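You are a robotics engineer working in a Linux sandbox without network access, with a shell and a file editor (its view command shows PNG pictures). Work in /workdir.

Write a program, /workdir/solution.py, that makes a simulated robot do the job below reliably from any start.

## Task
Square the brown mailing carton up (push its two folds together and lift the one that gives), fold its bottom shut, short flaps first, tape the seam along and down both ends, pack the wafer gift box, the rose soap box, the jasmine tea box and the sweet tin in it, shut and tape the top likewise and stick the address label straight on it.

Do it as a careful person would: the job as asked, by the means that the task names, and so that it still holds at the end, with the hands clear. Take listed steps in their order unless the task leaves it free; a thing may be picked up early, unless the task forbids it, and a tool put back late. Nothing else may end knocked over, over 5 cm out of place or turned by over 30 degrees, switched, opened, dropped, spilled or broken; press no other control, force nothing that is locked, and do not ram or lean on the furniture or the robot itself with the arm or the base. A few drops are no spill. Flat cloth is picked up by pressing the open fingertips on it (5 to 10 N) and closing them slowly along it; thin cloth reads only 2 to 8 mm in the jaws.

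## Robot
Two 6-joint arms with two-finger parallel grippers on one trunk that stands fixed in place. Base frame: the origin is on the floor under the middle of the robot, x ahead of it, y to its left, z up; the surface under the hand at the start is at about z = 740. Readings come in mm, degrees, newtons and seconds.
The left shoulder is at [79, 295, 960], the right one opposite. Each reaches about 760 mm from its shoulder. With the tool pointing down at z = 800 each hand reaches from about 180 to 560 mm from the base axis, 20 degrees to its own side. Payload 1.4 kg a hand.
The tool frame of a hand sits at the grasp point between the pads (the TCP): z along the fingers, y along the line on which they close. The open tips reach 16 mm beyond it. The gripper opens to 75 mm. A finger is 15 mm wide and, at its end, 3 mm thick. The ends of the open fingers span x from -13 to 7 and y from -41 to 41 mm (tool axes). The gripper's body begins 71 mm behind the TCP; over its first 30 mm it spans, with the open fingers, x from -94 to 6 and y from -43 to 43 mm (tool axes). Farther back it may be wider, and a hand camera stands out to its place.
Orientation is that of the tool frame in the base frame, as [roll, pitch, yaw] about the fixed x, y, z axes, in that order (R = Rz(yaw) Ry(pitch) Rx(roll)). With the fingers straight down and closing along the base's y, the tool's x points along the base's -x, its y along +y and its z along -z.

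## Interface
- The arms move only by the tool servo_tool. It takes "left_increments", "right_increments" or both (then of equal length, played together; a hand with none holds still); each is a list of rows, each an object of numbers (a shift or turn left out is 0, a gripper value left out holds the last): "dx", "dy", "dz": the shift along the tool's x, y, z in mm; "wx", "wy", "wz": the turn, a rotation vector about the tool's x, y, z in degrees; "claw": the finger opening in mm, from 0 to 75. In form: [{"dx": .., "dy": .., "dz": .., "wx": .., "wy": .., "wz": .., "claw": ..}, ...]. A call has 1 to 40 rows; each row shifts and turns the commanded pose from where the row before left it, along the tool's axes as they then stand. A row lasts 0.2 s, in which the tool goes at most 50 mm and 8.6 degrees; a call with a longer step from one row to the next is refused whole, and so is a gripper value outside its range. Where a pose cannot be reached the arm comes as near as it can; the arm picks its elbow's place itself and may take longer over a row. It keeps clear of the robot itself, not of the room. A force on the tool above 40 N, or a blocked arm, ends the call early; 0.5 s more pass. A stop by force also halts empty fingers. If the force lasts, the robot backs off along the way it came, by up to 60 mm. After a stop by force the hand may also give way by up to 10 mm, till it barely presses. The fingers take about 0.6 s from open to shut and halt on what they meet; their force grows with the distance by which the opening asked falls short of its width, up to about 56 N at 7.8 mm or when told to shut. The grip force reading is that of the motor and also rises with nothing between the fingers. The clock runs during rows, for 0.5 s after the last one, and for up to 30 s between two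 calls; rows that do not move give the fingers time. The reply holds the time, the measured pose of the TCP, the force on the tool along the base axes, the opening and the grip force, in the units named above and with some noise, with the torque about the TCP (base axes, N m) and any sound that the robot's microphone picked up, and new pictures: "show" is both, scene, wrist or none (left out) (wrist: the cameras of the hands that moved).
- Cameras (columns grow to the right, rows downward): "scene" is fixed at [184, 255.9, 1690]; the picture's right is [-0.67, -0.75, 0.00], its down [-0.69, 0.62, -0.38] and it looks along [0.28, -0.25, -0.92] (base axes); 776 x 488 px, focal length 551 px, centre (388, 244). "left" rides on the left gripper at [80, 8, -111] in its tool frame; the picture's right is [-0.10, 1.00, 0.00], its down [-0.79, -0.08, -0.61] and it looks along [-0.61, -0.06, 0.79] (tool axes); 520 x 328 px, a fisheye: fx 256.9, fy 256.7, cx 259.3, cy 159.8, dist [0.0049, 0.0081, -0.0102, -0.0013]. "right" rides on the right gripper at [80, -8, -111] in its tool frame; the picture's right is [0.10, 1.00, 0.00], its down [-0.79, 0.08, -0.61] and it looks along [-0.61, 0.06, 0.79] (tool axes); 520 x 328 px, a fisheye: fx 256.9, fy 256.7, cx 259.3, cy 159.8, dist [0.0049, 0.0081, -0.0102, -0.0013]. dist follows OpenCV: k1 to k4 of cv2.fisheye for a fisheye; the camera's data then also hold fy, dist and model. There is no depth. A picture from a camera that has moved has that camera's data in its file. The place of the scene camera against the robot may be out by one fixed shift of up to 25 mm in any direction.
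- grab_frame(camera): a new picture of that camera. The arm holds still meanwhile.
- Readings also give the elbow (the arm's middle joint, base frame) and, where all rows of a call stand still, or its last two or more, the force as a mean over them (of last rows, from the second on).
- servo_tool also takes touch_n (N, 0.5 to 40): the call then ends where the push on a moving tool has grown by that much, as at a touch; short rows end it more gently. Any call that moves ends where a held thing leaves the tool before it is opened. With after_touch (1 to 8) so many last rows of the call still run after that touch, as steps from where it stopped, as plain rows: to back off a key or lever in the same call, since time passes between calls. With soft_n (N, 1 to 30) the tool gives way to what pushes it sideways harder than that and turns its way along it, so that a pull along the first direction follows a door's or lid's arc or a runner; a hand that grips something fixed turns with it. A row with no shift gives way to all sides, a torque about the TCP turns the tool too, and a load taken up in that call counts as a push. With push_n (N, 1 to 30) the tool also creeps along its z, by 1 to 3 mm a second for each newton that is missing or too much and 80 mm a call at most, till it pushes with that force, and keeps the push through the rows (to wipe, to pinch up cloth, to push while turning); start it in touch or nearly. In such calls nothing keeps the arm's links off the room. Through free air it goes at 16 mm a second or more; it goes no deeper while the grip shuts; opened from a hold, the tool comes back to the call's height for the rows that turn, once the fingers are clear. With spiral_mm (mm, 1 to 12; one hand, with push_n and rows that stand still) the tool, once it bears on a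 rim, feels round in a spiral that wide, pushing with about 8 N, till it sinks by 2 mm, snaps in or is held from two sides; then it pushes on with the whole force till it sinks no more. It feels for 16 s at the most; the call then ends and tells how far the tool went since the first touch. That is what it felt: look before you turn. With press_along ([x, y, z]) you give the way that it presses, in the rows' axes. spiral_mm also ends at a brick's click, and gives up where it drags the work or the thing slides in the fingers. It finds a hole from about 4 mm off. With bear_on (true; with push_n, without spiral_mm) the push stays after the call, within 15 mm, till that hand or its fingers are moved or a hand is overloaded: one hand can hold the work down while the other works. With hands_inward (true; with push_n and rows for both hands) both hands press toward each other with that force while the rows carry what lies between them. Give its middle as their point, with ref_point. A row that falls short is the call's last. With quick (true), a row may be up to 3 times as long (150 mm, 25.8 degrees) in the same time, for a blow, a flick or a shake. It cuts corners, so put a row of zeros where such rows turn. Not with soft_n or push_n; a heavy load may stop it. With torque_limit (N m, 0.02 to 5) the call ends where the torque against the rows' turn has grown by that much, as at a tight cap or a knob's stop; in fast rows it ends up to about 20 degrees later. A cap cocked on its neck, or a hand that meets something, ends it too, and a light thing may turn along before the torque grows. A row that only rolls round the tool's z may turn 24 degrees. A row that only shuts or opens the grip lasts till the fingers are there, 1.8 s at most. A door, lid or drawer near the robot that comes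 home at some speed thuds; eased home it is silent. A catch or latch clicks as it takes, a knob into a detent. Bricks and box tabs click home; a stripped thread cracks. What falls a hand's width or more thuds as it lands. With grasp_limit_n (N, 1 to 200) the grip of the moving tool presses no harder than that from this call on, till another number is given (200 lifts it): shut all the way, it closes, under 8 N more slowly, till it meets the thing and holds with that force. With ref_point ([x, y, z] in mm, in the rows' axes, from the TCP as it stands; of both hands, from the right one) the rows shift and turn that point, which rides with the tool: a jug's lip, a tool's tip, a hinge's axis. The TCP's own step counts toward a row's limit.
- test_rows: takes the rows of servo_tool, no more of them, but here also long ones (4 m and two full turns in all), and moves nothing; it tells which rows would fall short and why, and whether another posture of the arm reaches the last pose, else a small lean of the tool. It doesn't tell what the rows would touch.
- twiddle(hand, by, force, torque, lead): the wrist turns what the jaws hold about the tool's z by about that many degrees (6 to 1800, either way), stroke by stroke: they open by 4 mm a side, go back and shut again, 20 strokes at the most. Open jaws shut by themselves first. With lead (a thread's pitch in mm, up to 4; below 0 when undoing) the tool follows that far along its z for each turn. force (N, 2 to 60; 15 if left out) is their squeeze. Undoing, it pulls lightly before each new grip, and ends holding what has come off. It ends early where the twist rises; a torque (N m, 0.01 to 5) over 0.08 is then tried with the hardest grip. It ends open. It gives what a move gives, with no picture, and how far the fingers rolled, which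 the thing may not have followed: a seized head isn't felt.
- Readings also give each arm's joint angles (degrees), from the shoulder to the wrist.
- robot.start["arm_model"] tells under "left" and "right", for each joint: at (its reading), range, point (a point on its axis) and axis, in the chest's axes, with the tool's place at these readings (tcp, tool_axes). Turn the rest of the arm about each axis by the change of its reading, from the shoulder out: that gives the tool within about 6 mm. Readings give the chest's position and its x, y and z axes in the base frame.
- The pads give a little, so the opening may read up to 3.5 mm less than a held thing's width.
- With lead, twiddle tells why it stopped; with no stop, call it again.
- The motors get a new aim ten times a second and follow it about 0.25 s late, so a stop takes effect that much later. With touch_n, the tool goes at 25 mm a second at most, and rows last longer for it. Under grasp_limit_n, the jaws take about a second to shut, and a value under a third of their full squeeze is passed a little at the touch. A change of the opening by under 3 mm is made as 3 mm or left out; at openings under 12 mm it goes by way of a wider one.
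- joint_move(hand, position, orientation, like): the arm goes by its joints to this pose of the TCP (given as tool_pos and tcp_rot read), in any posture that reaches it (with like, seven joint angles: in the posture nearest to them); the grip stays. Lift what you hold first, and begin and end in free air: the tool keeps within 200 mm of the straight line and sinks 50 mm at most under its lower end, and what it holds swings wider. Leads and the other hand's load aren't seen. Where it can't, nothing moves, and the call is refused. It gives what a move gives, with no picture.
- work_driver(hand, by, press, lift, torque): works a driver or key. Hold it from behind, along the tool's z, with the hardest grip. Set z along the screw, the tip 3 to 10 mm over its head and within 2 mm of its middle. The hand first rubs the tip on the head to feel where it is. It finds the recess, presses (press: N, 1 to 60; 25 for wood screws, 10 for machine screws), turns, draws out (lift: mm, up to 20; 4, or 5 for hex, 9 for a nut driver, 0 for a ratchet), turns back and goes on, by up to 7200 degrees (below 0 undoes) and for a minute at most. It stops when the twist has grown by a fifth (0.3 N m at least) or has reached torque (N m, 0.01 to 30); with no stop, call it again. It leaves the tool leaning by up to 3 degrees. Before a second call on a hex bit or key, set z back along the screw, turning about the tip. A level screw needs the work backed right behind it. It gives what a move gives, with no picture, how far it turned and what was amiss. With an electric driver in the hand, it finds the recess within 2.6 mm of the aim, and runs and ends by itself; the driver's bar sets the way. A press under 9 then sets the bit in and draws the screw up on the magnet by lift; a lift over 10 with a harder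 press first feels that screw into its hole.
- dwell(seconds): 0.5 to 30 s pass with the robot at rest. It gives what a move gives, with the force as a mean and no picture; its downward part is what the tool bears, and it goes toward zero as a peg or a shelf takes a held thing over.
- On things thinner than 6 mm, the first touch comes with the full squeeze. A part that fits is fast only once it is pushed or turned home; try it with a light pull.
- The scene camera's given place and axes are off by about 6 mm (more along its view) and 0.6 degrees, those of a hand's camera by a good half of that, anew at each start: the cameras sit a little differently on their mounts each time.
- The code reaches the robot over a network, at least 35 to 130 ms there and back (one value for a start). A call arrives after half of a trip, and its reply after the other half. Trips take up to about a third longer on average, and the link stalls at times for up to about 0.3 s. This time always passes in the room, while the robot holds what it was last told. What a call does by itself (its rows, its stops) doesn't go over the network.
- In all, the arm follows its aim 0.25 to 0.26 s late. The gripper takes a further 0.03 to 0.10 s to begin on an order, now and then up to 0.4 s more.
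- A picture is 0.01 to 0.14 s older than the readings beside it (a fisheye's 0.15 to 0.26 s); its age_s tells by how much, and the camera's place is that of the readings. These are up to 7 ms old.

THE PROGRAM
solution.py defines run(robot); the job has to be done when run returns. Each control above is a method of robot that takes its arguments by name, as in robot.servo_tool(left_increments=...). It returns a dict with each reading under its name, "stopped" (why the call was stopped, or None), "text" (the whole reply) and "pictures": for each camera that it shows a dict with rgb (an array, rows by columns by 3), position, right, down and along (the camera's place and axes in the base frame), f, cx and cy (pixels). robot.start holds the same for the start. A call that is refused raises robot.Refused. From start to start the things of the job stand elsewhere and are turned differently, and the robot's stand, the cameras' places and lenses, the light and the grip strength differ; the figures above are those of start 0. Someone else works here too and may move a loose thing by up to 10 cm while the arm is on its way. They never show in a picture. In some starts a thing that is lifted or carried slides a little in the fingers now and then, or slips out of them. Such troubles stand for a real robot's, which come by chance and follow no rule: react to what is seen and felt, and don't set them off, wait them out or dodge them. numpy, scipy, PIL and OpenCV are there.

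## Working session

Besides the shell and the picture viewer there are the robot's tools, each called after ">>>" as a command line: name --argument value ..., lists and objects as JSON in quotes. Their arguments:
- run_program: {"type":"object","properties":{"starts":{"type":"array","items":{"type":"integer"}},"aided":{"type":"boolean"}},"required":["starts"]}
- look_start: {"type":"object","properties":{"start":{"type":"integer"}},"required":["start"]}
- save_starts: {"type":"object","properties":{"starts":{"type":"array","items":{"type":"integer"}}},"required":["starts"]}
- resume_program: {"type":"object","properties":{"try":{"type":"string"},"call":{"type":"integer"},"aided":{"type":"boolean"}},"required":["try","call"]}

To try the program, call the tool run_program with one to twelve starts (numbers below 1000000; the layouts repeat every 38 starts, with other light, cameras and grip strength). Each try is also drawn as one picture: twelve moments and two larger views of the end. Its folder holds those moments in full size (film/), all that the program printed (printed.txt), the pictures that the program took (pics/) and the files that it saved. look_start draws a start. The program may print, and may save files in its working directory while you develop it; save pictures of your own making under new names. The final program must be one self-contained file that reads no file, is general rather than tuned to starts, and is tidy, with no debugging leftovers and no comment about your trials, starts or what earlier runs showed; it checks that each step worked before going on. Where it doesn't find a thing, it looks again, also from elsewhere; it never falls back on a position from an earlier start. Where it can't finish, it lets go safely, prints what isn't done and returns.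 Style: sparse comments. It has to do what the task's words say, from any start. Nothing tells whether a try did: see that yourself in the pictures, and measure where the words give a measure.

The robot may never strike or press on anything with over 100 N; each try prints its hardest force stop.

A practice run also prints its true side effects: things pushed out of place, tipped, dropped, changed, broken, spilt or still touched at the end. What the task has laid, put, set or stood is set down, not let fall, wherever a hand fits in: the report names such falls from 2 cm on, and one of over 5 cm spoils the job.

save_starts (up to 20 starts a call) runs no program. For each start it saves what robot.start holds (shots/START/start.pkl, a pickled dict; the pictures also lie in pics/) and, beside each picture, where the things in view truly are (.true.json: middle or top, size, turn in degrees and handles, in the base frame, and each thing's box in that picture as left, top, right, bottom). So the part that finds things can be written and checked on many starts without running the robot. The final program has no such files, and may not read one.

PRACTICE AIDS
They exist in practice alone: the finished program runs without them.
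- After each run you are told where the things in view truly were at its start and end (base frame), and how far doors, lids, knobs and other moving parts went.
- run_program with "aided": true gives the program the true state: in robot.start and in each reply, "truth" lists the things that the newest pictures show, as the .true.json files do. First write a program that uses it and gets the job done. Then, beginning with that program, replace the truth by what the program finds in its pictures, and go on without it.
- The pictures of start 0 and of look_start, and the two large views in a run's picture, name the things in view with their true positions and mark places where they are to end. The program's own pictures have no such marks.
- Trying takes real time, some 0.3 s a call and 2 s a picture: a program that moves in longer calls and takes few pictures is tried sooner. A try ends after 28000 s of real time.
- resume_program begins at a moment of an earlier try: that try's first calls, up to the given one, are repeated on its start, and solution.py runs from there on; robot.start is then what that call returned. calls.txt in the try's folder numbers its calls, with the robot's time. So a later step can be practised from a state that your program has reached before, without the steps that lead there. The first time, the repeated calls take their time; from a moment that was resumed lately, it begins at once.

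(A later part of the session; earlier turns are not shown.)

```bash
cd /workdir && cat src/tape.py src/pack.py src/job.py; cat src/dbg.py
```

```text
# ---------------------------------------------------------------- taping

TAPING_GRIP = pose(HANDLE, down(180, -20))
PRESS, DRAG = 7.5, 1.0
TINT = 0.025


def gun_at(S, x, y, z, angle):
    """The gun upright over the seam with its roller's middle at x, y, z and its handle raised by angle."""
    return S @ pose((x, y, z), rx(angle) @ vec((0, 0, -1), (-1, 0, 0), (0, 1, 0))) @ pose(-ROLLER)


class Taper(Folder):
    """Works the tape gun with the right hand, while the left one holds the carton."""

    misses = 0

    def gun_cost(self, T):
        """How badly the gun lies here for the grip that taping needs."""
        return worry(self.grip_ease("gun", RIGHT, raised(T @ TAPING_GRIP, 8)), 10) / 4 + worry(self.out_of_way("gun", T), 0)

    def return_gun(self):
        def cost(T):
            miss = inv(self.homes["gun"]) @ T
            return np.where((norm(miss[:, :3, 3]) < 20) & (miss[:, 0, 0] > cos(10)), 0, np.inf)

        if "gun" in self.homes:
            self.look_round()
            self.bring("gun", cost)
        return True

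    def take_gun(self):
        for _ in range(4):
            if self.eyes.shapes["gun"].tipped is None and self.gun_cost(self.eyes.places["gun"]) < np.inf:
                if self.pick("gun", RIGHT, TAPING_GRIP):
                    return
        raise Trouble("the tape gun cannot be taken where it lies")

    def roller(self, y, z, angle=88, inward=0, downward=0):
        """Where the tape has not taken, the roller was beside the seam, so the aim goes to either side in turn."""
        S, grip = self.eyes.places["carton"], self.arms.load[RIGHT]["grip"]
        T = gun_at(S, (5, 16, -6)[self.misses % 3], y, z, angle) @ grip
        return pressing(RIGHT, T, inward * S[:3, 1] - downward * UP, apply(inv(grip), ROLLER))

    def roller_at(self):
        return apply(inv(self.eyes.places["carton"]) @ self.arms.at(RIGHT) @ inv(self.arms.load[RIGHT]["grip"]), ROLLER)

    def roll(self, path, speed=50, **options):
        """Leads the gun along, and counts how often the tape is heard to run."""
        self.arms.go(RIGHT, path, speed=speed, **options)
        return (self.arms.reading.get("heard") or "").count("rip")

    def cut(self, y, top):
        self.roll([self.roller(y, top + 12, 95), self.roller(y - 60, top + 105, 105)], 150)
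        if "snap" not in (self.arms.reading.get("heard") or ""):
            self.roll(self.roller(y - 120, top + 105, 105), 150)

    def tack(self, end):
        """A short strip holds the flaps shut, which frees the left hand."""
        arms, top = self.arms, RIM[end] + 14
        self.take_gun()
        for press in PRESS + vec(0.5, 1.5, 2.5):
            arms.travel(RIGHT, self.roller(-97, top + 45))
            runs = self.roll([self.roller(-97, top + 5), self.roller(-97, top, 88, 0, press)], rest=1)
            runs += self.roll([self.roller(y, top, 88, DRAG, press) for y in (-80, -55, -30)])
            self.cut(-30, top)
            if runs >= 2:
                return arms.go(LEFT, shifted(arms.at(LEFT), 60 * UP + 40 * self.eyes.places["carton"][:3, 1]), speed=100)
            self.misses += 1
        raise Trouble("the tape did not take")

    def tape(self, end):
        """Runs a strip up the right end and along the seam, while the left hand braces the other end."""
        arms, S = self.arms, self.eyes.places["carton"]
        rim, top, wall = RIM[end], RIM[end] + 14, -OUT_L - 12

        def brace(lean, out=0, above=0):
            return S @ tips((0, OUT_L + out - 30 * cos(25), rim + BOARD + above - 30 * sin(25)), down(0, lean, -25))

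        def both(*stages, **options):
            arms.move({RIGHT: [self.roller(y, z, 92, n) for y, z, n in stages],
                       LEFT: [pressing(LEFT, brace(lean), -9 * UP - 0.7 * n * S[:3, 1]) for y, z, n in stages]}, **options)

        if not arms.load[RIGHT]:
            self.take_gun()
        arms.travel(RIGHT, self.roller(wall - 35, rim - 20, 92))
        lean = choose((0, 12, 24), lambda l: arms.ease(LEFT, [brace(l), brace(l, 14, 50)], ("carton",), 60), "brace the carton")
        arms.travel(LEFT, brace(lean, 14, 50), claw=60)
        arms.move({LEFT: [brace(lean, 14, 5), pressing(LEFT, brace(lean, 8), -5 * UP)],
                   RIGHT: self.roller(wall - 20, rim - 68, 92)}, speed=70)
        both((wall - 4, rim - 68, 0), (wall, rim - 68, 5.5), speed=60, rest=1)
        both(*[(wall, z, 5.5) for z in (rim - 48, rim - 28, rim - 6)], speed=40)
        edge = self.roller_at()[1] + 4
        both((edge - 8, rim + 2, 3), (edge - 4, top + 12, DRAG), (edge + 6, top + 12, DRAG), speed=60, rest=1)
        self.roll([self.roller(edge + 6, top, 88, DRAG, n) for n in (0, PRESS)], 80)
        pic('scene')
        if self.roller_at()[2] < top - 12:
            raise Trouble("the roller did not get over the edge")
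        along = self.roll([self.roller(y, top, 88, DRAG, PRESS) for y in (-70, -35, -10)])
        arms.go(LEFT, [brace(lean, 8), brace(lean, 20, 50)], speed=100)
        self.park(LEFT)
        along += self.roll([self.roller(y, top, 88, DRAG, PRESS) for y in (25, 60, edge + 200)])
        self.cut(edge + 200, top)
        print('runs', along)
        self.misses = 0 if along > 2 else self.misses + 1
        self.put(RIGHT, arms.load[RIGHT]["taken"])

    def taped(self, end):
        """Whether tape shows all down the right end, along the seam and down the left end. It is redder than the card."""
        def redness(view, track, xs):
            px = view.project(apply(self.eyes.places["carton"], vec(*track)[:, None] + np.outer(xs, (1, 0, 0))))
            seen = sample(view.clear, px)
            rgb = (sample(view.rgb, px) * seen[..., None]).sum(1) + 1e-6
            return np.where(seen.mean(1) > 0.2, np.log(rgb[:, 0] / rgb[:, 1]), np.nan)

        walls, seam = dict.fromkeys(HANDS, np.nan), np.nan
        for h in HANDS:
            track = [(0, SIDE[h] * OUT_L, RIM[end] - d) for d in (44, 33, 22, 11)] + [(0, y, RIM[end] + BOARD) for y in range(-99, 100, 18)]
            for place in (PARKED, *BESIDE):
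                self.park(h, place=place)
                view = self.eyes.view(h)
                excess = redness(view, track, range(-14, 15, 2)) - redness(view, track, np.r_[-56:-33:3, 35:57:3])
                print('   tape', h, np.int_(np.nan_to_num(100 * excess, nan=-99)))
                walls[h], seam = np.fmax(walls[h], excess[:4]), np.fmax(seam, excess[4:])
                if np.all(walls[h] > TINT) or np.all(walls[h][1:] < TINT):
                    break
        return np.all(walls[RIGHT] > TINT), np.all(seam > 2 * TINT), np.all(walls[LEFT] > TINT)

    def seal(self, end):
        """Does what comes next toward shutting and taping the upper end."""
        flaps = self.flaps(end)
        if min(flaps[1::2]) < 50 and max(flaps[::2]) < 25:
            return self.fold_short(end)
        shut = min(flaps[::2]) > 75
        right, seam, left = self.taped(end) if shut else (False,) * 3
        if right and seam and left:
            return True
        self.look_round()
        self.turn(WORK_YAW + 180 * (right and not left))
        if self.bring("gun", self.gun_cost):
            self.turn(WORK_YAW)
        if not shut:
            self.fold_long(end)
            self.tack(end)
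        self.tape(end)


# ---------------------------------------------------------------- packing

# Side (left, right), and how far along the seam the good and the fingers are from the carton's middle.
SLOTS = {"wafer gift box": (1, 50, 43), "rose soap box": (-1, 64, 48),
         "jasmine tea box": (1, 58, 46), "sweet tin": (-1, 48, 48)}


class Packer(Taper):
    """Puts the goods into the open carton with the right hand, whose wrist only fits in along the far wall."""

    def packing_grip(self, name, yaw):
        """The hand only fits into the carton with its camera's side raised."""
        _, middle, fingers = SLOTS[name]
        return pose(R=rz(yaw)) @ tips((middle - fingers, 0, GOODS[name][2] - 15), down(0, -fingers / 2.05))

    def packing_eases(self, name, T):
        return self.grip_ease(name, RIGHT, T[..., None, :, :] @ self.packing_grip(name, LIES[name][0].turns))

    def good_cost(self, name, T):
        """How badly a good lies here for being taken straight into the carton."""
        return worry(self.packing_eases(name, T).max(-1))

    def way_in(self, name):
        """From above the carton's middle, where the flaps leave most room, down to the good's place."""
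        def path(tilt):
            side, y, _ = SLOTS[name]
            x, y, z, roll = vec((tilt, y - 20, 205, tilt), (tilt, y - 17, 150, 0.7 * tilt), (5, y - 10, 100, 4),
                                (24, y - 5, 72, 17), (36, y, 54, 20), (36, y, 17, 22)).T
            return self.eyes.places["carton"] @ pose(np.c_[x, side * y, z], ry(-roll)) @ self.packing_grip(name, -90 * side)

        return choose(map(path, (8, 14, 20)), lambda way: self.arms.ease(RIGHT, way, ("carton",)), "reach into the carton")

    def inside(self, name):
        """Whether a patch of the good's colour shows in the carton, from afar or else from above either end."""
        points = apply(self.eyes.places["carton"], np.mgrid[-70:71:5, -100:101:5, 35:36].T[0])
        for slot in (None, *list(SLOTS)[:2]):
            if slot:
                self.arms.travel(RIGHT, self.way_in(slot)[0], claw=75, rest=1)
            shown = self.eyes.view(RIGHT if slot else "scene").evidence(GOODS[name][3], points)
            print('   inside', name, slot, ndimage.uniform_filter(shown, 5, mode="constant").max())
            if ndimage.uniform_filter(shown, 5, mode="constant").max() > 0.65:
                return True
        self.park(RIGHT)
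        return False

    def pack(self, name):
        arms = self.arms
        self.look_round()
        if name not in self.eyes.places:
            self.carton()
            if self.inside(name):
                return True
            self.look(name)
        self.bring(name, lambda T: self.good_cost(name, T))
        self.turn(heading(self.packing_spot()))
        path, eases = self.way_in(name), self.packing_eases(name, self.eyes.places[name])
        if eases.max() < -4 or not self.pick(name, RIGHT, self.packing_grip(name, LIES[name][0].turns[eases.argmax()])):
            return False
        arms.travel(RIGHT, path[0])
        with suppress(Trouble):
            arms.go(RIGHT, path[1:-1], speed=90)
            arms.go(RIGHT, path[-1], speed=60, rest=1)
        print('   at', (inv(self.eyes.places["carton"]) @ arms.at(RIGHT))[:3, 3], 'for', (inv(self.eyes.places["carton"]) @ path[-1])[:3, 3])
        pic('scene', RIGHT)
        height = arms.at(RIGHT)[2, 3]
        if height < path[-1, 2, 3] + 48:
            arms.load[RIGHT] = None
            arms.grip(RIGHT, GOODS[name][1] + 7)
        arms.go(RIGHT, [T for T in path[:0:-1] if T[2, 3] > height + 5] + [path[0]], speed=120)
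        if arms.load[RIGHT]:
            raise Trouble("the %s does not go in" % name)


# ---------------------------------------------------------------- the job

class Job(Labeller):
    """Each step looks first, and gives True once nothing is left for it to do."""

    def make_room(self):
        def cost(T):
            later = self.gun_cost(T) if name == "gun" else self.good_cost(name, T)
            return worry(self.out_of_way(name, T), 0) + np.minimum(later, 0.6)

        self.find_spot()
        self.find_flat_spot()
        for name in LIES:
            if name not in self.eyes.places or self.out_of_way(name, self.eyes.places[name]) < -2:
                self.bring(name, cost)
        self.slide_flat()
        return True

    def change_sides(self):
        return self.turn(heading(self.packing_spot()) + 180)

    def clear_off(self):
        self.park(*HANDS)
        return True

    def steps(self):
        packing = [("packing the " + name, self.pack, name) for name in GOODS]
        return [("finding the things", self.survey), ("making room", self.make_room),
                ("squaring the carton up", self.square_up), ("standing it on end", self.stand_up, "bottom"),
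                ("shutting and taping its bottom", self.seal, "bottom"),
                ("turning it over", self.tip_over), ("standing it on its bottom", self.stand_up, "top"),
                *packing[:2], ("turning it round", self.change_sides), *packing[2:],
                ("shutting and taping its top", self.seal, "top"), ("sticking the label on", self.label),
                ("putting the tape gun back", self.return_gun), ("taking the hands away", self.clear_off)]

    def finish(self, what, step, *args):
        for _ in range(10):
            try:
                if step(*args):
                    return True
            except (Trouble, self.robot.Refused) as trouble:
                print("While %s: %s." % (what, trouble))
                self.let_go()
        return False


def run(robot):
    job = Job(robot)
    steps = job.steps()
    while steps and job.finish(*steps[0]):
        del steps[0]
    if steps:
        job.let_go()
        print("Not done: %s." % ", ".join(step[0] for step in steps))

import pickle,builtins,base64,traceback,time,copy
_out=open('out.txt','w')
def print(*a): builtins.print(*a,file=_out,flush=True)
np.set_printoptions(precision=1,suppress=True,linewidth=170)
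STATE=None
TRUTH={}
def short(n): return n.replace('brown mailing carton','c')
class Proxy:
    def __init__(s,r):
        s.r=r; s.start=r.start; s.Refused=r.Refused; s.log=[]; s.job=None; s.quiet=False
    def snap(s):
        j=s.job
        if j is None: return None
        return copy.deepcopy({n:{k:v for k,v in o.__dict__.items() if k not in('robot','room','arms','eyes','reading','shapes','doubts','take_stock','glance','survey')} for n,o in parts(j).items()}|dict(lies={n:LIES[n].index(j.eyes.shapes[n]) for n in LIES},doubts=[n for n in LIES if len(j.eyes.doubts.get(n) or ())>1],shape=(j.eyes.shapes['carton'].made,j.eyes.shapes['carton'].angles) if 'carton' in j.eyes.shapes else None))
    def note(s,r):
        s.log.append(dict(r))
        if r.get('pictures') and r.get('truth'):
            f={short(t['name']):t for t in r['truth']}; TRUTH.update(f)
            for t in f.values(): t['call']=len(s.log)-1
            print('    T',' '.join('%s=%d'%(''.join(w[0] for w in n.split()[1:]),t['now']) for n,t in sorted(f.items()) if 'now' in t),*['%s %s %s %s;'%(n[:8],np.int_(t.get('centre',t.get('top'))),t.get('yaw'),t.get('tilt','')) for n,t in f.items() if n in WATCH])
    def __getattr__(s,name):
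        def call(**k):
            if s.log and s.log[-1] is not None: s.log[-1].setdefault('state',s.snap())
            r=getattr(s.r,name)(**k)
            if name=='servo_tool':
                st=[f.name for f in traceback.extract_stack() if f.name not in('call','send','move','go','run','main','<lambda>','attempt')][-2:]
                for h in HANDS:
                    if h+'_increments' in k:
                        print('#%d'%len(s.log),'/'.join(st),h[0],'t',r['t'],np.int_(np.round(r[h+'_tool_pos'])),'e',np.int_(np.round(vec(*r[h+'_tool_pos'])-s.job.arms.aim[h][:3,3])),'F',vec(*(r.get(h+'_mean force') or r[h+'_contact_force'])),'op',r[h+'_opening'])
            extra=[l[:220] for l in r['text'].split('\n') if l and not l.startswith(('left_','right_','chest','t:','left joints','right joints','stops so far')) and 'png' not in l]
            if extra: print('  TEXT',extra)
            s.note(r); gun_report(s.job,r)
            return r
        return call
WATCH=['c inside']
def parts(j): return dict(job=j,**{n:getattr(j,n) for n in('arms','room','eyes') if hasattr(j,n)})
def mark(name):
    P.log[-1]['state']=P.snap(); print('=== %s at call %d%s'%(name,len(P.log)-1,'' if 't' in P.log[-1] else ' (no readings)'))
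def pic(*cams):
    for c in cams: P.grab_frame(camera=c)
def run(robot):
    global P
    P=Proxy(robot)
    st=pickle.loads(base64.b64decode(STATE)) if STATE else None
    if st: P.log=[None]*st['n']; P.start=dict(st['reading'],**robot.start); TRUTH.update(st['truth'])
    P.note(P.start)
    j=P.job=Job(P)
    if st:
        for n,o in parts(j).items(): o.__dict__.update(st['state'].get(n,{}))
        j.eyes.shapes.update({n:LIES[n][i] for n,i in st['state'].get('lies',{}).items()}); j.eyes.doubts.update({n:LIES[n] for n in LIES if n in st['state'].get('doubts',()) or n not in j.eyes.places})
        if st['state'].get('shape'):
            (a,k),an=st['state']['shape']; j.eyes.shapes['carton']=carton_shape(*a,**k); j.eyes.shapes['carton'].angles=an
    try: main(j)
    except Exception: print(traceback.format_exc()[-1500:])
    finally:
        mark('end'); pickle.dump(P.log,open('log.pkl','wb'))
VERB=[False]; LOUD=[]
_ease=Arms.ease
def ease(s,hand,poses,skip=(),opening=None,other=True):
    v=_ease(s,hand,poses,skip,opening,other)
    if VERB[0] and np.ndim(v)==0:
        q,sp=solve(hand,np.reshape(poses,(-1,4,4))); k=int(np.argmin(sp)); b=s.balls(hand,q,opening)
        G={n:np.min([block_gap(x,b[0])-b[1] for x in S],0) for n,S in s.room.solids.items() if n not in skip and S}
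        n=min(G,key=lambda n:G[n].min())
        print('      ease %s %.0f: spare %.0f at %d %s; %s %.0f at %s; other %.0f'%(hand,v,sp[k],k,np.int_(q[k]),n,G[n].min(),np.int_(np.unravel_index(G[n].argmin(),G[n].shape)),balls_gap(b,s.balls(OTHER[hand])).min() if other else 999))
    return v
Arms.ease=ease
_choose=choose
def choose(options,rate,what,enough=6):
    t=time.time(); R=[]
    def r(o): R.append((rate(o),o)); return R[-1][0]
    VERB[0]=what in LOUD
    try: return _choose(options,r,what,enough)
    finally:
        sc,ch=max(R,key=lambda p:p[0],default=(-99,None))
        f=lambda c:'T(%d,%d,%d,%d)'%(*c[:3,3],heading(c)) if isinstance(c,np.ndarray) and c.shape==(4,4) else '('+' '.join(map(f,c))+')' if isinstance(c,(tuple,list)) else str(c)
        print('   chose',what,'%.1f'%sc,f(ch)[:100],'(%d, %.1fs)'%(len(R),time.time()-t))
        if sc<0 and R: VERB[0]=True; rate(ch)
        VERB[0]=False
CS=[None]; _cs=carton_shape
def carton_shape(*a,**k): s=_cs(*a,**k); s.made=(a,k); return s
def steps(j,upto=99,limit=7):
    n=0
    for i,(w,f,*a) in enumerate(j.steps()[:upto]):
        k=0
        while getattr(j,'done',0)<=i:
            try:
                if f(*a): j.done=i+1
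            except (Trouble,P.Refused) as t:
                mark('TROUBLE in %s: %s [%s]'%(f.__name__,t,'/'.join(x.name for x in traceback.extract_tb(t.__traceback__)[2:] if x.name not in('go','move','send')))); n+=1
                if n>=limit: return
                j.let_go()
            k+=1; mark('%d %s %s %s'%(i,f.__name__,a,'done' if getattr(j,'done',0)>i else 'round'))
            if k>8: return print('TROUBLE: too many rounds')
def gun_report(j,r):
    ld=j.arms.load[RIGHT]
    if not ld or ld['name']!='gun' or 'carton' not in j.eyes.places: return
    S=j.eyes.places['carton']; G=j.arms.at(RIGHT,r if 'left_tool_pos' in r else None)@inv(ld['grip'])
    def d(G):
        L=inv(S)@G; h=-L[:3,0]
        return '%s a %.0f side %.0f twist %.0f'%(apply(L,ROLLER),atan(h[2],h[1]),np.degrees(np.arcsin(h[0])),np.degrees(np.arcsin(L[0,1])))
    t=[t for t in r.get('truth') or [] if t['name']=='red tape gun' and r.get('pictures')]
    s=''
    if t:
        t=t[0]
        def res(w):
            R=turned(w)@G[:3,:3]
            return [*(R@vec(-93,-17.3,0)+t['centre']-t['handles'][0]),1.5*np.hypot(R[0,0],R[1,0])*wrap(heading(R)-t['yaw']),1.5*(np.degrees(np.arccos(np.clip(R[2,2],-1,1)))-t.get('tilt',0)),*(0.15*w)]
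        s='| true '+d(pose(t['centre'],turned(least_squares(res,np.zeros(3)+.1).x)@G[:3,:3])@pose((0,0,-29)))
    if G[2,3]>TABLE+70 and (s or 'left_tool_pos' in r): print('      gun',d(G),s)
```

```bash
cd /workdir && cat src/carton.py
```

```text
# ---------------------------------------------------------------- making up the carton

WORK_YAW = 20
LOOSE = (8, 10, 10, 10, 10)
FOLDS = ((0, 0, 0, 0), (0, 85, 0, 85), (0, 85, 0, 0), (0, 0, 0, 85), (35, 88, 0, 88), (0, 88, 45, 88), (45, 88, 45, 88))
FLAT_MIDDLE = vec(0, -HALF_W, 0)


def shut_carton(end):
    """It is given better odds, since a tape's edges look like those of half-open flaps."""
    shape = carton_shape(end, (90,) * 4, (2, 6, 1, 6, 1))
    shape.odds = 1.55
    return shape


class Folder(Bench):
    """Erects the carton, folds its flaps and turns it."""

    flat_spot = None

    def find_spot(self):
        """A place within good reach of both hands where the carton can be turned round."""
        circle = rz(np.arange(0, 360, 15))[:, :, 0]

        def rate(p):
            room = min(self.elbow_room(p[None], "flat carton", *LIES) - 135, self.eyes.on_table(p + 90 * circle))
            stretch = max(norm(p[:2] - (60, 300)) - 545, 0)
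            crowd = sum(self.room.gap(p[None], 135, self.room.solids.keys() - {name}) < 0 for name in GOODS)
            return np.interp(room, (-100, 0, 12, 35), (-400, 0, 12, 19)) - 3 * crowd - 0.12 * norm((p[:2] - (410, -50)) * (1, 0.6)) - 0.2 * stretch

        x, y, _ = max(vec(*product(range(330, 500, 10), range(-260, 80, 10), [TABLE])), key=rate)
        self.spot = placed(x, y, np.interp(y, (-150, -80), (0, WORK_YAW)))

    def find_flat_spot(self):
        """A place for the flat carton where both hands get at its folds. The way there is kept free."""
        F = self.eyes.places["flat carton"]
        things = {name: self.footprint(name, T) for name, T in self.eyes.places.items() if name != "flat carton"}

        def needed(G):
            return [block(G, (-30, -325, -50), (100, 210, 50))] + [
                block(blend(F, G, s), (-127, -255, -50), (127, 105, 50)) for s in (0.5, 1)]

        def cost(G):
            blocks = needed(G)
            gaps = {name: min(block_gap(b, points).min() for b in blocks) for name, points in things.items()}
            overhang = -self.eyes.on_table(apply(G, [(-75, 125, 0), (-75, -275, 0)]))
            overlap = max(0, overhang, 5 - gaps["feeder"], 5 - gaps.get("leaflet", 5))
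            return (norm((apply(G, FLAT_MIDDLE) - (405, -70, TABLE)) * (1, 0.6, 1)) + 3 * abs(heading(G))
                    + 30 * sum(gaps[name] < 0 for name in GOODS) + 20 * overlap)

        grid = product(range(315, 481, 15), range(-310, 31, 20), (0, -8, 8, -16))
        self.flat_spot = min((placed(*p) @ pose(-FLAT_MIDDLE) for p in grid), key=cost)
        if cost(F) < cost(self.flat_spot) + 45:
            self.flat_spot = F
        behind_carton = block(pose(self.spot[:3, 3]), (0, -65, -50), (180, 55, 50))
        self.reserved = needed(self.flat_spot) + [behind_carton]

    def slide_flat(self):
        """Drags the flat carton to its place under the fingertips."""
        arms = self.arms

        def paths(option):
            x, (y, spread), leans = option
            ways = {}
            for h, lean in zip(HANDS, leans):
                T = blend(F, self.flat_spot, np.linspace(0, 1, 6)) @ tips(FLAT_MIDDLE + (x, y + spread * SIDE[h], 10), down(0, lean, -20 * SIDE[h]))
                way = (T[-1] - T[0])[:3, 3]
                way /= max(norm(way), 10)
                ways[h] = np.array([raised(T[0], 45), raised(T[0], 6), pressing(h, T[0], -5 * UP),
                                    *(pressing(h, shifted(P, 7 * way), 2.5 * way - 5 * UP) for P in T),
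                                    pressing(h, T[-1], -4 * UP), raised(T[-1], 45)])
            return ways

        for _ in range(4):
            self.park(*HANDS)
            F = self.look("flat carton")
            if near(F @ pose(FLAT_MIDDLE), self.flat_spot @ pose(FLAT_MIDDLE), 12, 4):
                return
            ways = paths(choose(product((0, 40, 80, -40, 105), ((0, 95), (60, 95), (-60, 95), (90, 70)), ((8, 8), (25, 25), (18, -5))),
                                lambda o: arms.ease_both(paths(o), ("table", "flat carton"), 0), "slide the carton"))
            for h in HANDS:
                arms.travel(h, ways[h][0], claw=0)
            for part in (np.s_[1:3], np.s_[3:-2], np.s_[-2:]):
                arms.move({h: ways[h][part] for h in HANDS}, speed=60, rest=1)
            self.note("flat carton", self.flat_spot)
        self.park(*HANDS)
        self.look("flat carton")

    def packing_spot(self):
        """The work spot, with the carton's long side facing the right shoulder."""
        x, y = self.spot[:2, 3]
        return placed(x, y, atan(y + 300, x - 60) - 3)

    def carton(self, *shapes):
        """Looks at the carton with the hands out of the way."""
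        self.note("carton", self.eyes.places["carton"], *shapes)
        self.park(*HANDS)
        return self.look("carton")

    def let_go(self):
        """Leaves room for flaps that spring up."""
        if "carton" in self.eyes.places and self.eyes.shapes["carton"].angles[1] > 70:
            self.room.solids["carton"] += carton_shape(self.eyes.shapes["carton"].end, FOLDS[-1]).blocks(self.eyes.places["carton"])
        super().let_go()

    def flaps(self, end):
        """How far the far, left, near and right flaps are folded in."""
        shape = self.eyes.shapes["carton"]
        self.carton(shape, shut_carton(end), *(carton_shape(end, a, LOOSE, shape.angles[0]) for a in FOLDS))
        return self.eyes.shapes["carton"].angles[1:]

    def square_up(self):
        """The carton only gives if the fingertips push level with its creases, so the jaws are opened to suit."""
        arms = self.arms
        fold = {LEFT: HALF_L, RIGHT: -HALF_L - 2 * HALF_W}
        crease = {LEFT: 3.5, RIGHT: 8.0}
        level = dict.fromkeys(HANDS, 0.0)
        slide = np.clip(self.flat_spot[1, 3] + 230, 0, 70)

        def opening(h, style):
            return max(crease[h] / sin(style[1]) - 6, 0)

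        def finger(h, style, inward, z=0, angle=0):
            (x, roll, lean), r, late = style, opening(h, style) / 2 + 3, max(angle - 30, 0) / 60
            inward, roll = inward + SIDE[h] * slide * late, roll + (38 - roll) * late
            if h == RIGHT:
                inward, z = inward + 2 * HALF_W * (1 - cos(angle)), z + 2 * HALF_W * sin(angle) - angle / 6
            elif late:
                z += 4
            at = (x, fold[h] - SIDE[h] * (inward - r * cos(roll)), level[h] + z + r * sin(roll))
            return F @ tips(at, down(0, lean * late, -SIDE[h] * roll))

        def pushing(h, inward, angle, force):
            T = finger(h, style[h], inward, 0, angle)
            return pressing(h, T, -SIDE[h] * force * F[:3, 1] - 2 * UP * (angle <= 30 * (h == LEFT)))

        def rate(h, style):
            poses = [finger(h, style, -14), finger(h, style, 5), finger(h, style, 0, 0, 90)]
            room = arms.ease(h, poses, ("table", "flat carton"), opening(h, style), other=False)
            return min(room, 8) - 0.1 * abs(style[1] - 22) - 0.05 * abs(style[2])

        def styles(x):
            return {h: max(product([x], (16, 22, 30), (0, 15, -15)), key=lambda s: rate(h, s)) for h in HANDS}

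        def span():
            return (arms.at(LEFT) - arms.at(RIGHT))[:3, 3] @ F[:3, 1]

        if "carton" in self.eyes.places:
            return True
        for _ in range(4):
            F = planned = self.eyes.places["flat carton"]
            style = choose(map(styles, (0, 15, -15, 30, -30)), lambda s: min(rate(h, s[h]) for h in HANDS), "get at the folds", 4)
            for h in HANDS:
                arms.travel(h, finger(h, style[h], -14, 60), claw=opening(h, style[h]), rest=1)
            F = self.look("flat carton")
            if near(F, planned, 15, 5) and all(near(arms.aim[h], finger(h, style[h], -14, 60), 40, 10) for h in HANDS):
                break
        arms.move({h: [finger(h, style[h], -14, z) for z in (50, 12)] for h in HANDS})
        arms.move({h: pressing(h, finger(h, style[h], -14, -2), -3 * UP) for h in HANDS}, speed=40, rest=1)
        level = {h: (arms.at(h) - finger(h, style[h], 0))[2, 3] for h in HANDS}
        arms.move({h: [pushing(h, 0, 0, 0), pushing(h, 10, 0, 2)] for h in HANDS}, speed=40, rest=1)
        flat = span()
        arms.move({h: [pushing(h, 5, a, n) for a, n in ((10, 5), (22, 9), (30, 13))] for h in HANDS}, speed=70, rest=1)
        print('level', level, 'gave', flat - span())
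        if flat - span() < 21:
            arms.move({h: [pushing(h, 0, 0, 0), finger(h, style[h], -14, 60)] for h in HANDS}, speed=70)
            raise Trouble("the carton did not give")
        arms.move({h: [pushing(h, 3, a, n) for a, n in ((45, 8), (60, 5), (75, 4), (90, 3))] for h in HANDS}, speed=70)
        self.forget("flat carton")
        self.reserved = []
        self.note("carton", F @ pose((0, -slide, 0)), carton_shape("lying"))
        self.break_creases(style[RIGHT][0], style[RIGHT][2], level[RIGHT])

    def break_creases(self, x, lean, level):
        """Presses the opened carton over the other way, so that it springs back to square."""
        arms, F = self.arms, self.eyes.places["carton"]

        def corner(angle, force, above=0):
            roll = np.interp(angle, (90, 135), (35, 14))
            y = -HALF_L - 2 * HALF_W * cos(angle) + 38 - 24 * cos(roll)
            z = level + 2 * BOARD + 2 * HALF_W * sin(angle) - 22 * sin(roll) + above
            return pressing(RIGHT, F @ tips((x, y, z), down(0, lean, roll)), force * (0.25 * sin(angle) ** 4 * F[:3, 1] - UP))

        arms.go(RIGHT, corner(88, 0, 8), claw=44, speed=60, rest=1)
        arms.go(RIGHT, [corner(90, 5), corner(94, 11)], speed=60)
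        arms.go(LEFT, shifted(arms.at(LEFT), F[:3, :3] @ vec(0, 45, 50)), speed=80)
        self.note("carton", F, carton_shape("lying", shear=10))
        self.park(LEFT)
        arms.go(RIGHT, [corner(a, n) for a, n in ((108, 11), (122, 10), (135, 9))], speed=70, rest=20)
        arms.go(RIGHT, [corner(a, n) for a, n in ((128, 5), (115, 4), (100, 2), (90, 0))] + [corner(85, 0, 45)], speed=90)
        self.note("carton", F, carton_shape("lying", leeway=(15, 1, 1, 1, 1)))

    def stand_up(self, end):
        """Takes the lying carton by its upper near flap, and stands it on its far end at the work spot."""
        arms, F = self.arms, self.carton()
        lying, standing = self.eyes.shapes["carton"], carton_shape(end, leeway=(15, 3, 3, 3, 3))
        if lying.end == end:
            return True
        heel = vec(RIM[end] - WALL / 2, 0, 0)
        spot = self.spot if end == "bottom" else self.packing_spot()
        upright = spot @ pose((-OUT_W, 0, 0), ry(90)) @ pose(-heel)
        shear = lying.angles[0]

        def pinch(body, bend, slant, y, out=0):
            z = vec(cos(slant), sin(slant), 0)
            hinge = body @ pose((-WALL / 2, y + 2 * HALF_W * sin(shear), 2 * HALF_W * cos(shear) + 1.5 * BOARD), ry(bend))
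            return hinge @ pose((-58 - out, 0, 0), axes(z, np.sign(slant) * np.cross(z, UP)))

        def path(steep, slant, y):
            first, last = pinch(F, steep, slant, y), pinch(upright, 0, slant, y)
            poses = []
            for s, lift in zip((0, 0.15, 0.3, 0.5, 0.7, 0.85, 1), (15, 15, 20, 30, 35, 35, 35)):
                bend = max(steep - 90 * s, 3)
                yaw = s * wrap(heading(spot) - heading(F))
                T = pinch(F @ pose(UP * lift, rz(yaw)) @ about(heel, ry(90 * s)), bend, slant, y)
                T[:2, 3] = blend(first, last, s)[:2, 3]
                poses.append(T)
            return poses + [last]

        def entry(steep, slant, y):
            T = pose(pinch(F, 0, slant, y)[:3, 3], pinch(F, steep, slant, y)[:3, :3])
            return [shifted(T, F[:3, :3] @ vec(x, 0, z)) for x, z in ((-40, 70), (-40, 16), (-3, 12))]

        def leave(steep, slant, y):
            return pose(pinch(upright, -2, slant, y, 42)[:3, 3], pinch(upright, -30, slant, y)[:3, :3])

        def rate(option):
            y, steep, slant, hand = option
            way = steep, -SIDE[hand] * slant, y
            return arms.ease(hand, entry(*way) + path(*way) + [leave(*way)], ("carton",), 60, other=False)

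        y, steep, slant, hand = choose(product((0, -20, 20), (25, 35, 45), (45, 32, 58), (RIGHT, LEFT)), rate, "stand the carton up", 4)
        way = steep, -SIDE[hand] * slant, y
        self.make_way(hand, entry(*way) + path(*way))
        arms.travel(hand, entry(*way)[0], claw=60)
        arms.go(hand, entry(*way)[1:], speed=70)
        if not 0.8 < arms.grip(hand, 0) < 9:
            arms.go(hand, entry(*way)[::-1], claw=60, speed=70)
            raise Trouble("the flap is not in the fingers")
        self.note("carton", F, lying, standing)
        arms.go(hand, path(*way)[:-1], speed=120, turn=25)
        arms.go(hand, path(*way)[-1], speed=40, rest=1)
        arms.grip(hand, 55)
        arms.go(hand, leave(*way), speed=120)
        self.note("carton", spot, standing, lying)

    def fold_short(self, end):
        """Both hands pinch the short flaps to square the carton, then push them far enough in that they stay level."""
        arms, S = self.arms, self.eyes.places["carton"]
        hinge, deepest = RIM[end] - BOARD, 148 if end == "bottom" else 140
        shear = self.eyes.shapes["carton"].angles[0]

        def finger(h, lean, angle, opening, frame=self.spot, shear=0):
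            roll, r = np.interp(angle, (0, 45), (0, 20)), 50
            out = BOARD / 2 + np.interp(opening, (0, 8), (0, BOARD / 2))
            at = (-28, SIDE[h] * (HALF_L - r * sin(angle) + out * cos(angle)) - 28 * sin(shear), hinge + r * cos(angle) + out * sin(angle))
            return frame @ tips(at, down(shear, lean, -SIDE[h] * roll)) @ pose((0, -SIDE[h] * opening / 2, 0))

        def folding(h, angle, force):
            return pressing(h, finger(h, lean, angle, 30), force * (self.spot[:3, :3] @ vec(0, -SIDE[h] * cos(angle), -sin(angle))))

        def above(h, lean):
            return raised(finger(h, lean + 20 * (end == "bottom"), 0, 0, S, shear), 44)

        def rate(lean):
            return arms.ease_both({h: np.array([above(h, lean)] + [finger(h, lean, a, 30) for a in (0, 30, 60, 90, deepest)])
                                   for h in HANDS}, ("carton",), 30)

        lean = choose((10, 15, 20, 25, 30, 0), rate, "fold the short flaps")
        for h in (RIGHT, LEFT):
            arms.travel(h, above(h, lean), claw=70)
        arms.move({h: finger(h, lean, 0, 0, S, shear) for h in HANDS}, speed=100)
        arms.move(dict(arms.aim), claw=0)
        arms.move({h: finger(h, lean, 0, 0) for h in HANDS}, speed=70, rest=1)
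        self.note("carton", self.spot, carton_shape(end, (0, 85, 0, 85), LOOSE))
        arms.move({h: finger(h, lean, 0, 20) for h in HANDS}, claw=30, rest=2)
        stages = (8, 4), (18, 8), (35, 9), (60, 8), (90, 7), (115, 7), (135, 7), (deepest, 7)
        arms.move({h: [folding(h, *stage) for stage in stages] for h in HANDS}, speed=50, rest=40)
        arms.move({h: [finger(h, lean, 100, 30), raised(finger(h, lean + 20, 60, 30), 80)] for h in HANDS}, speed=120)

    def fold_long(self, end):
        """The long flaps jam on short ones that stand proud, so the right hand keeps those down till the left one
        has turned the far flap well over them. The left hand then steadies the carton, and ends holding both flaps."""
        arms, S = self.arms, self.eyes.places["carton"]
        far, close = (min(a, 58) * (a > 10) for a in self.eyes.shapes["carton"].angles[1::2])
        along = {LEFT: 85, RIGHT: 35}

        def finger(h, angle, roll, opening, r=54, inward=0, downward=0, lean=50):
            x, z = HALF_W - r * sin(angle) + BOARD * cos(angle), RIM[end] + r * cos(angle) + BOARD * sin(angle)
            T = S @ pose((SIDE[h] * x, along[h], z), ry(-roll)) @ tips((-SIDE[h] * opening / 2, 0, 6), down(-90 * SIDE[h], lean))
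            return pressing(h, T, S[:3, :3] @ vec(-SIDE[h] * inward, -SIDE[h] * 0.3 * inward, -downward))

        def folding(h, angle, roll, opening, r, force=9):
            return finger(h, angle, roll, opening, r, force * cos(angle), force * sin(angle))

        def twisting(lean, angle, inward=0, downward=4.5):
            T = finger(LEFT, angle, angle, BOARD, 52, inward, 0, lean)
            return pressing(LEFT, T, -downward * UP, apply(inv(T) @ S, (0, 60, RIM[end])))

        def astride(h, opening, force):
            T = shifted(finger(h, 90, 0, opening, HALF_W - opening / 2), -15 * S[:3, 1])
            return [raised(T, 16), pressing(h, T, -force * UP)]

        def pushing(lean, far, aim, force, lag=0, opening=30):
            r, way = np.interp(aim, (30, 50, 90), (54, 50, 42)), aim - 0.6 * lag
            return {LEFT: twisting(lean, far, force * cos(way), 1.5),
                    RIGHT: finger(RIGHT, aim, 15, opening, r, force * cos(way), force * sin(way))}

        def push_flat(angle):
            """A flap that stalls is caught on a short flap or on the left finger; the far flap goes down or up to free it."""
            force, lag, stalls = 8.5 - angle / 12, 0, 0
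            while angle < 68:
                aim, last = min(angle + 25, 90), angle
                arms.move(pushing(lean, 60 if stalls % 2 and angle < 42 else 46, aim, force, lag), speed=70, turn=25)
                angle = max(atan(tip(RIGHT, 17)[0] - shift() + HALF_W, tip(RIGHT, 17)[2]) + 6, 0)
                print('   near flap', int(angle), round(force), stalls, int(shift()))
                force, lag = min(force + 0.1 * (aim - angle), 13), np.clip(aim - angle, 0, 25)
                stalls += angle < last + 8
                if stalls > 4:
                    raise Trouble("the long flaps jam")
            for far, opening in ((50, 30), (60, 14)):
                arms.move(pushing(lean, far, 90, 10, 0, opening), claw={RIGHT: opening}, speed=70, turn=25)

        def holding(roll):
            return S @ tips([(-32, 0, RIM[end] + 100), (-46, 0, RIM[end] - 14)], down(0, vec(25, 14), roll))

        def rate(option):
            lean, roll = option
            stages = [{LEFT: np.array([twisting(lean, a, 0, 0) for a in (0, 45)]), RIGHT: holding(roll)}]
            return min(arms.ease_both(poses, ("carton",), 30) for poses in stages + [pushing(lean, 55, a, 8) for a in (25, 60, 90)])

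        def tip(h, y=0):
            return apply(inv(S) @ arms.at(h), (-2, y, 16)) - RIM[end] * UP

        def shift():
            return tip(LEFT)[0] + 57 * arms.at(LEFT)[2, 1] - HALF_W

        lean, roll = choose(product((66, 62, 57, 52), (0, 5)), rate, "fold the long flaps", 2)
        pinch, hold = twisting(lean, far, 0, 0), holding(roll)
        arms.travel(LEFT, pinch @ pose(-50 * UP), claw=50 - far / 4)
        arms.go(LEFT, pinch, speed=80)
        if not 0.8 < arms.grip(LEFT, 0) < 9:
            raise Trouble("the flap is not in the fingers")
        if max(far, close) < 35:
            arms.go(LEFT, twisting(lean, 0, 0, 0), speed=60, turn=25)
            arms.travel(RIGHT, hold[0], claw=75)
            arms.go(RIGHT, hold[1], speed=120)
            arms.go(LEFT, [twisting(lean, a) for a in (5, 20, 33, 45)], speed=60, turn=25)
            arms.go(RIGHT, hold[0], speed=150)
        else:
            arms.go(LEFT, twisting(lean, 45, 0, 1), speed=60, turn=25)
        arms.travel(RIGHT, raised(finger(RIGHT, 0, 15, BOARD), 45), claw=50)
        arms.go(RIGHT, finger(RIGHT, 0, 15, BOARD), speed=100)
        arms.go(RIGHT, [finger(RIGHT, a, 15, 30) for a in (0, close)], claw=30, speed=30)
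        push_flat(close)
        offset = shift() - tip(RIGHT)[0]
        pic('scene')
        arms.go(LEFT, [folding(LEFT, 62, 50, 32, 54, 7), folding(LEFT, 71, 20, 32, 53, 10)], claw=32, speed=80)
        arms.go(LEFT, [folding(LEFT, 78, 0, 42, 53, 12), folding(LEFT, 88, 0, 42, 53, 13)], claw=42, speed=60, rest=10)
        pic('scene')
        print('   shifted', tip(RIGHT)[0] + offset)
        S, level = S @ pose((np.clip(tip(RIGHT)[0] + offset, -20, 10), 0, 0)), tip(RIGHT, 9)[2]
        arms.go(RIGHT, raised(finger(RIGHT, 90, 15, 14, 42), 14), speed=100)
        arms.go(RIGHT, astride(RIGHT, 26, 12), claw=26, speed=80, rest=5)
        proud = tip(RIGHT)[2] - level
        print('   proud', proud)
        pic('scene')
        arms.go(LEFT, [raised(finger(LEFT, 90, 0, 42), 8), *astride(LEFT, 36, 14)], claw=36, speed=80, rest=3)
        away = astride(RIGHT, 26, 0)[0]
        arms.go(RIGHT, [away, shifted(away, S[:3, :3] @ vec(0, -70, 50))], speed=100)
        pic('scene')
        self.note("carton", S, shut_carton(end))
        if abs(tip(LEFT)[2] - 7) > 13 or proud > 7:
            raise Trouble("the long flaps are not down")

    def squeeze(self, middles, leans, half, force, roll, wide=0, hover=70):
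        """Both hands' paths for pressing on opposite walls while the middle between them moves."""
        paths = {}
        for h in HANDS:
            def finger(k, out=0):
                return middles[k] @ tips((0, SIDE[h] * (half + 3 + out), 0), down(0, leans[h][k], -SIDE[h] * roll))

            pressed = [pressing(h, finger(k), -SIDE[h] * force * T[:3, 1]) for k, T in enumerate(middles)]
            paths[h] = np.array([raised(finger(0, 20 + wide), hover), finger(0, 20 + wide), finger(0, 3), *pressed,
                                 finger(-1, 20), raised(finger(-1, 30), 25)])
        return paths

    def carry(self, paths):
        for h in HANDS:
            self.arms.travel(h, paths[h][0], claw=0)
        self.arms.move({h: p[1] for h, p in paths.items()}, speed=120)
        self.arms.move({h: p[2:-2] for h, p in paths.items()}, speed=70, turn=30, rest=1)
        self.arms.move({h: p[-2:] for h, p in paths.items()}, speed=120)

    def turn(self, yaw):
        """Turns the carton at the work spot till it heads that way. A squeeze sets it square to the fingers."""
        for _ in range(8):
            S, shape = self.carton(), self.eyes.shapes["carton"]
            height = min(RIM[shape.end] - 30, 135)
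            roll, hover = (22, 70) if shape.angles[1] > 70 else (35, 115)
            wanted = wrap(yaw - heading(S) - 30) + 30
            if abs(wanted) < 12 and near(S, self.spot, 35, 360):
                self.note("carton", S @ pose(R=rz(180 * (cos(yaw) < 0))))
                return True

            def stroke(option):
                _, line, first, last, half, lean = option
                lines = np.linspace(first, last, 8)
                middles = pose(np.linspace(S[:3, 3], self.spot[:3, 3], 8) + height * UP, rz(lines))
                leans = {h: lean[h == RIGHT] - 0.45 * SIDE[h] * lines for h in HANDS}
                return self.squeeze(middles, leans, half, 7, roll, (half + 25) / cos(first - line) - half - 25, hover)

            options = set()
            for quarter, limit, lean in product(range(4), (46, 40, 34, 28, 18), ((8, 8), (15, 25), (25, 15), (30, 38))):
                line = wrap(heading(S) + 90 * quarter)
                first, last = np.clip((line, line + wanted), -limit, limit)
                miss = abs(line + wanted - last)
                if abs(first - line) < (36 if quarter % 2 else 28) and miss < max(abs(wanted) - 10, 8):
                    options.add((miss + 0.1 * abs(line) + sum(lean), line, first, last, OUT_W if quarter % 2 else OUT_L, lean))
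            option = choose(sorted(options), lambda o: self.arms.ease_both(stroke(o), ("carton",), 0), "turn the carton", 3)
            self.carry(stroke(option))
            self.note("carton", pose(self.spot[:3, 3], rz(option[3] - option[1]) @ S[:3, :3]))
        raise Trouble("the carton will not turn")

    def tip_over(self):
        """Lifts the carton by the near top corners of its ends, so that it swings, and lays it on its far side."""
        self.carton()
        if self.eyes.shapes["carton"].end != "bottom":
            return True
        self.turn(WORK_YAW)
        S = self.eyes.places["carton"]
        outcomes = carton_shape("tipped"), carton_shape("top"), shut_carton("bottom")
        pivot, edge = vec(-56, 0, 146), vec(OUT_W, 0, 0)
        tilts, lifts = vec(0, 8, 20, 35, 50, 62, 75, 90), (0, 3, 6, 10, 10, 2, 0, 0)

        def swing(option):
            leans, yaw, back = option
            goal = pose(self.spot[:3, 3], rz(yaw)) @ pose((-back, 0, 0))
            middles = [blend(S, goal, min(tilt / 50, 1)) @ pose(apply(about(edge, ry(tilt)), pivot) + lift * UP)
                       for tilt, lift in zip(tilts, lifts)]
            leans = dict.fromkeys(HANDS, np.interp(tilts, (0, 50, 90), leans))
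            return self.squeeze(middles, leans, OUT_L, 9, 28), goal @ pose((OUT_W + HALF_TUBE, 0, 0))

        paths, lying = swing(choose(product(((30, -10, 0), (25, 0, 10), (20, 10, 20)), (15, 0, -15, -30), (170,)),
                                    lambda o: self.arms.ease_both(swing(o)[0], ("carton",), 0), "turn the carton over"))
        self.note("carton", S, *outcomes[::-1])
        self.carry(paths)
        self.note("carton", lying, *outcomes)
```

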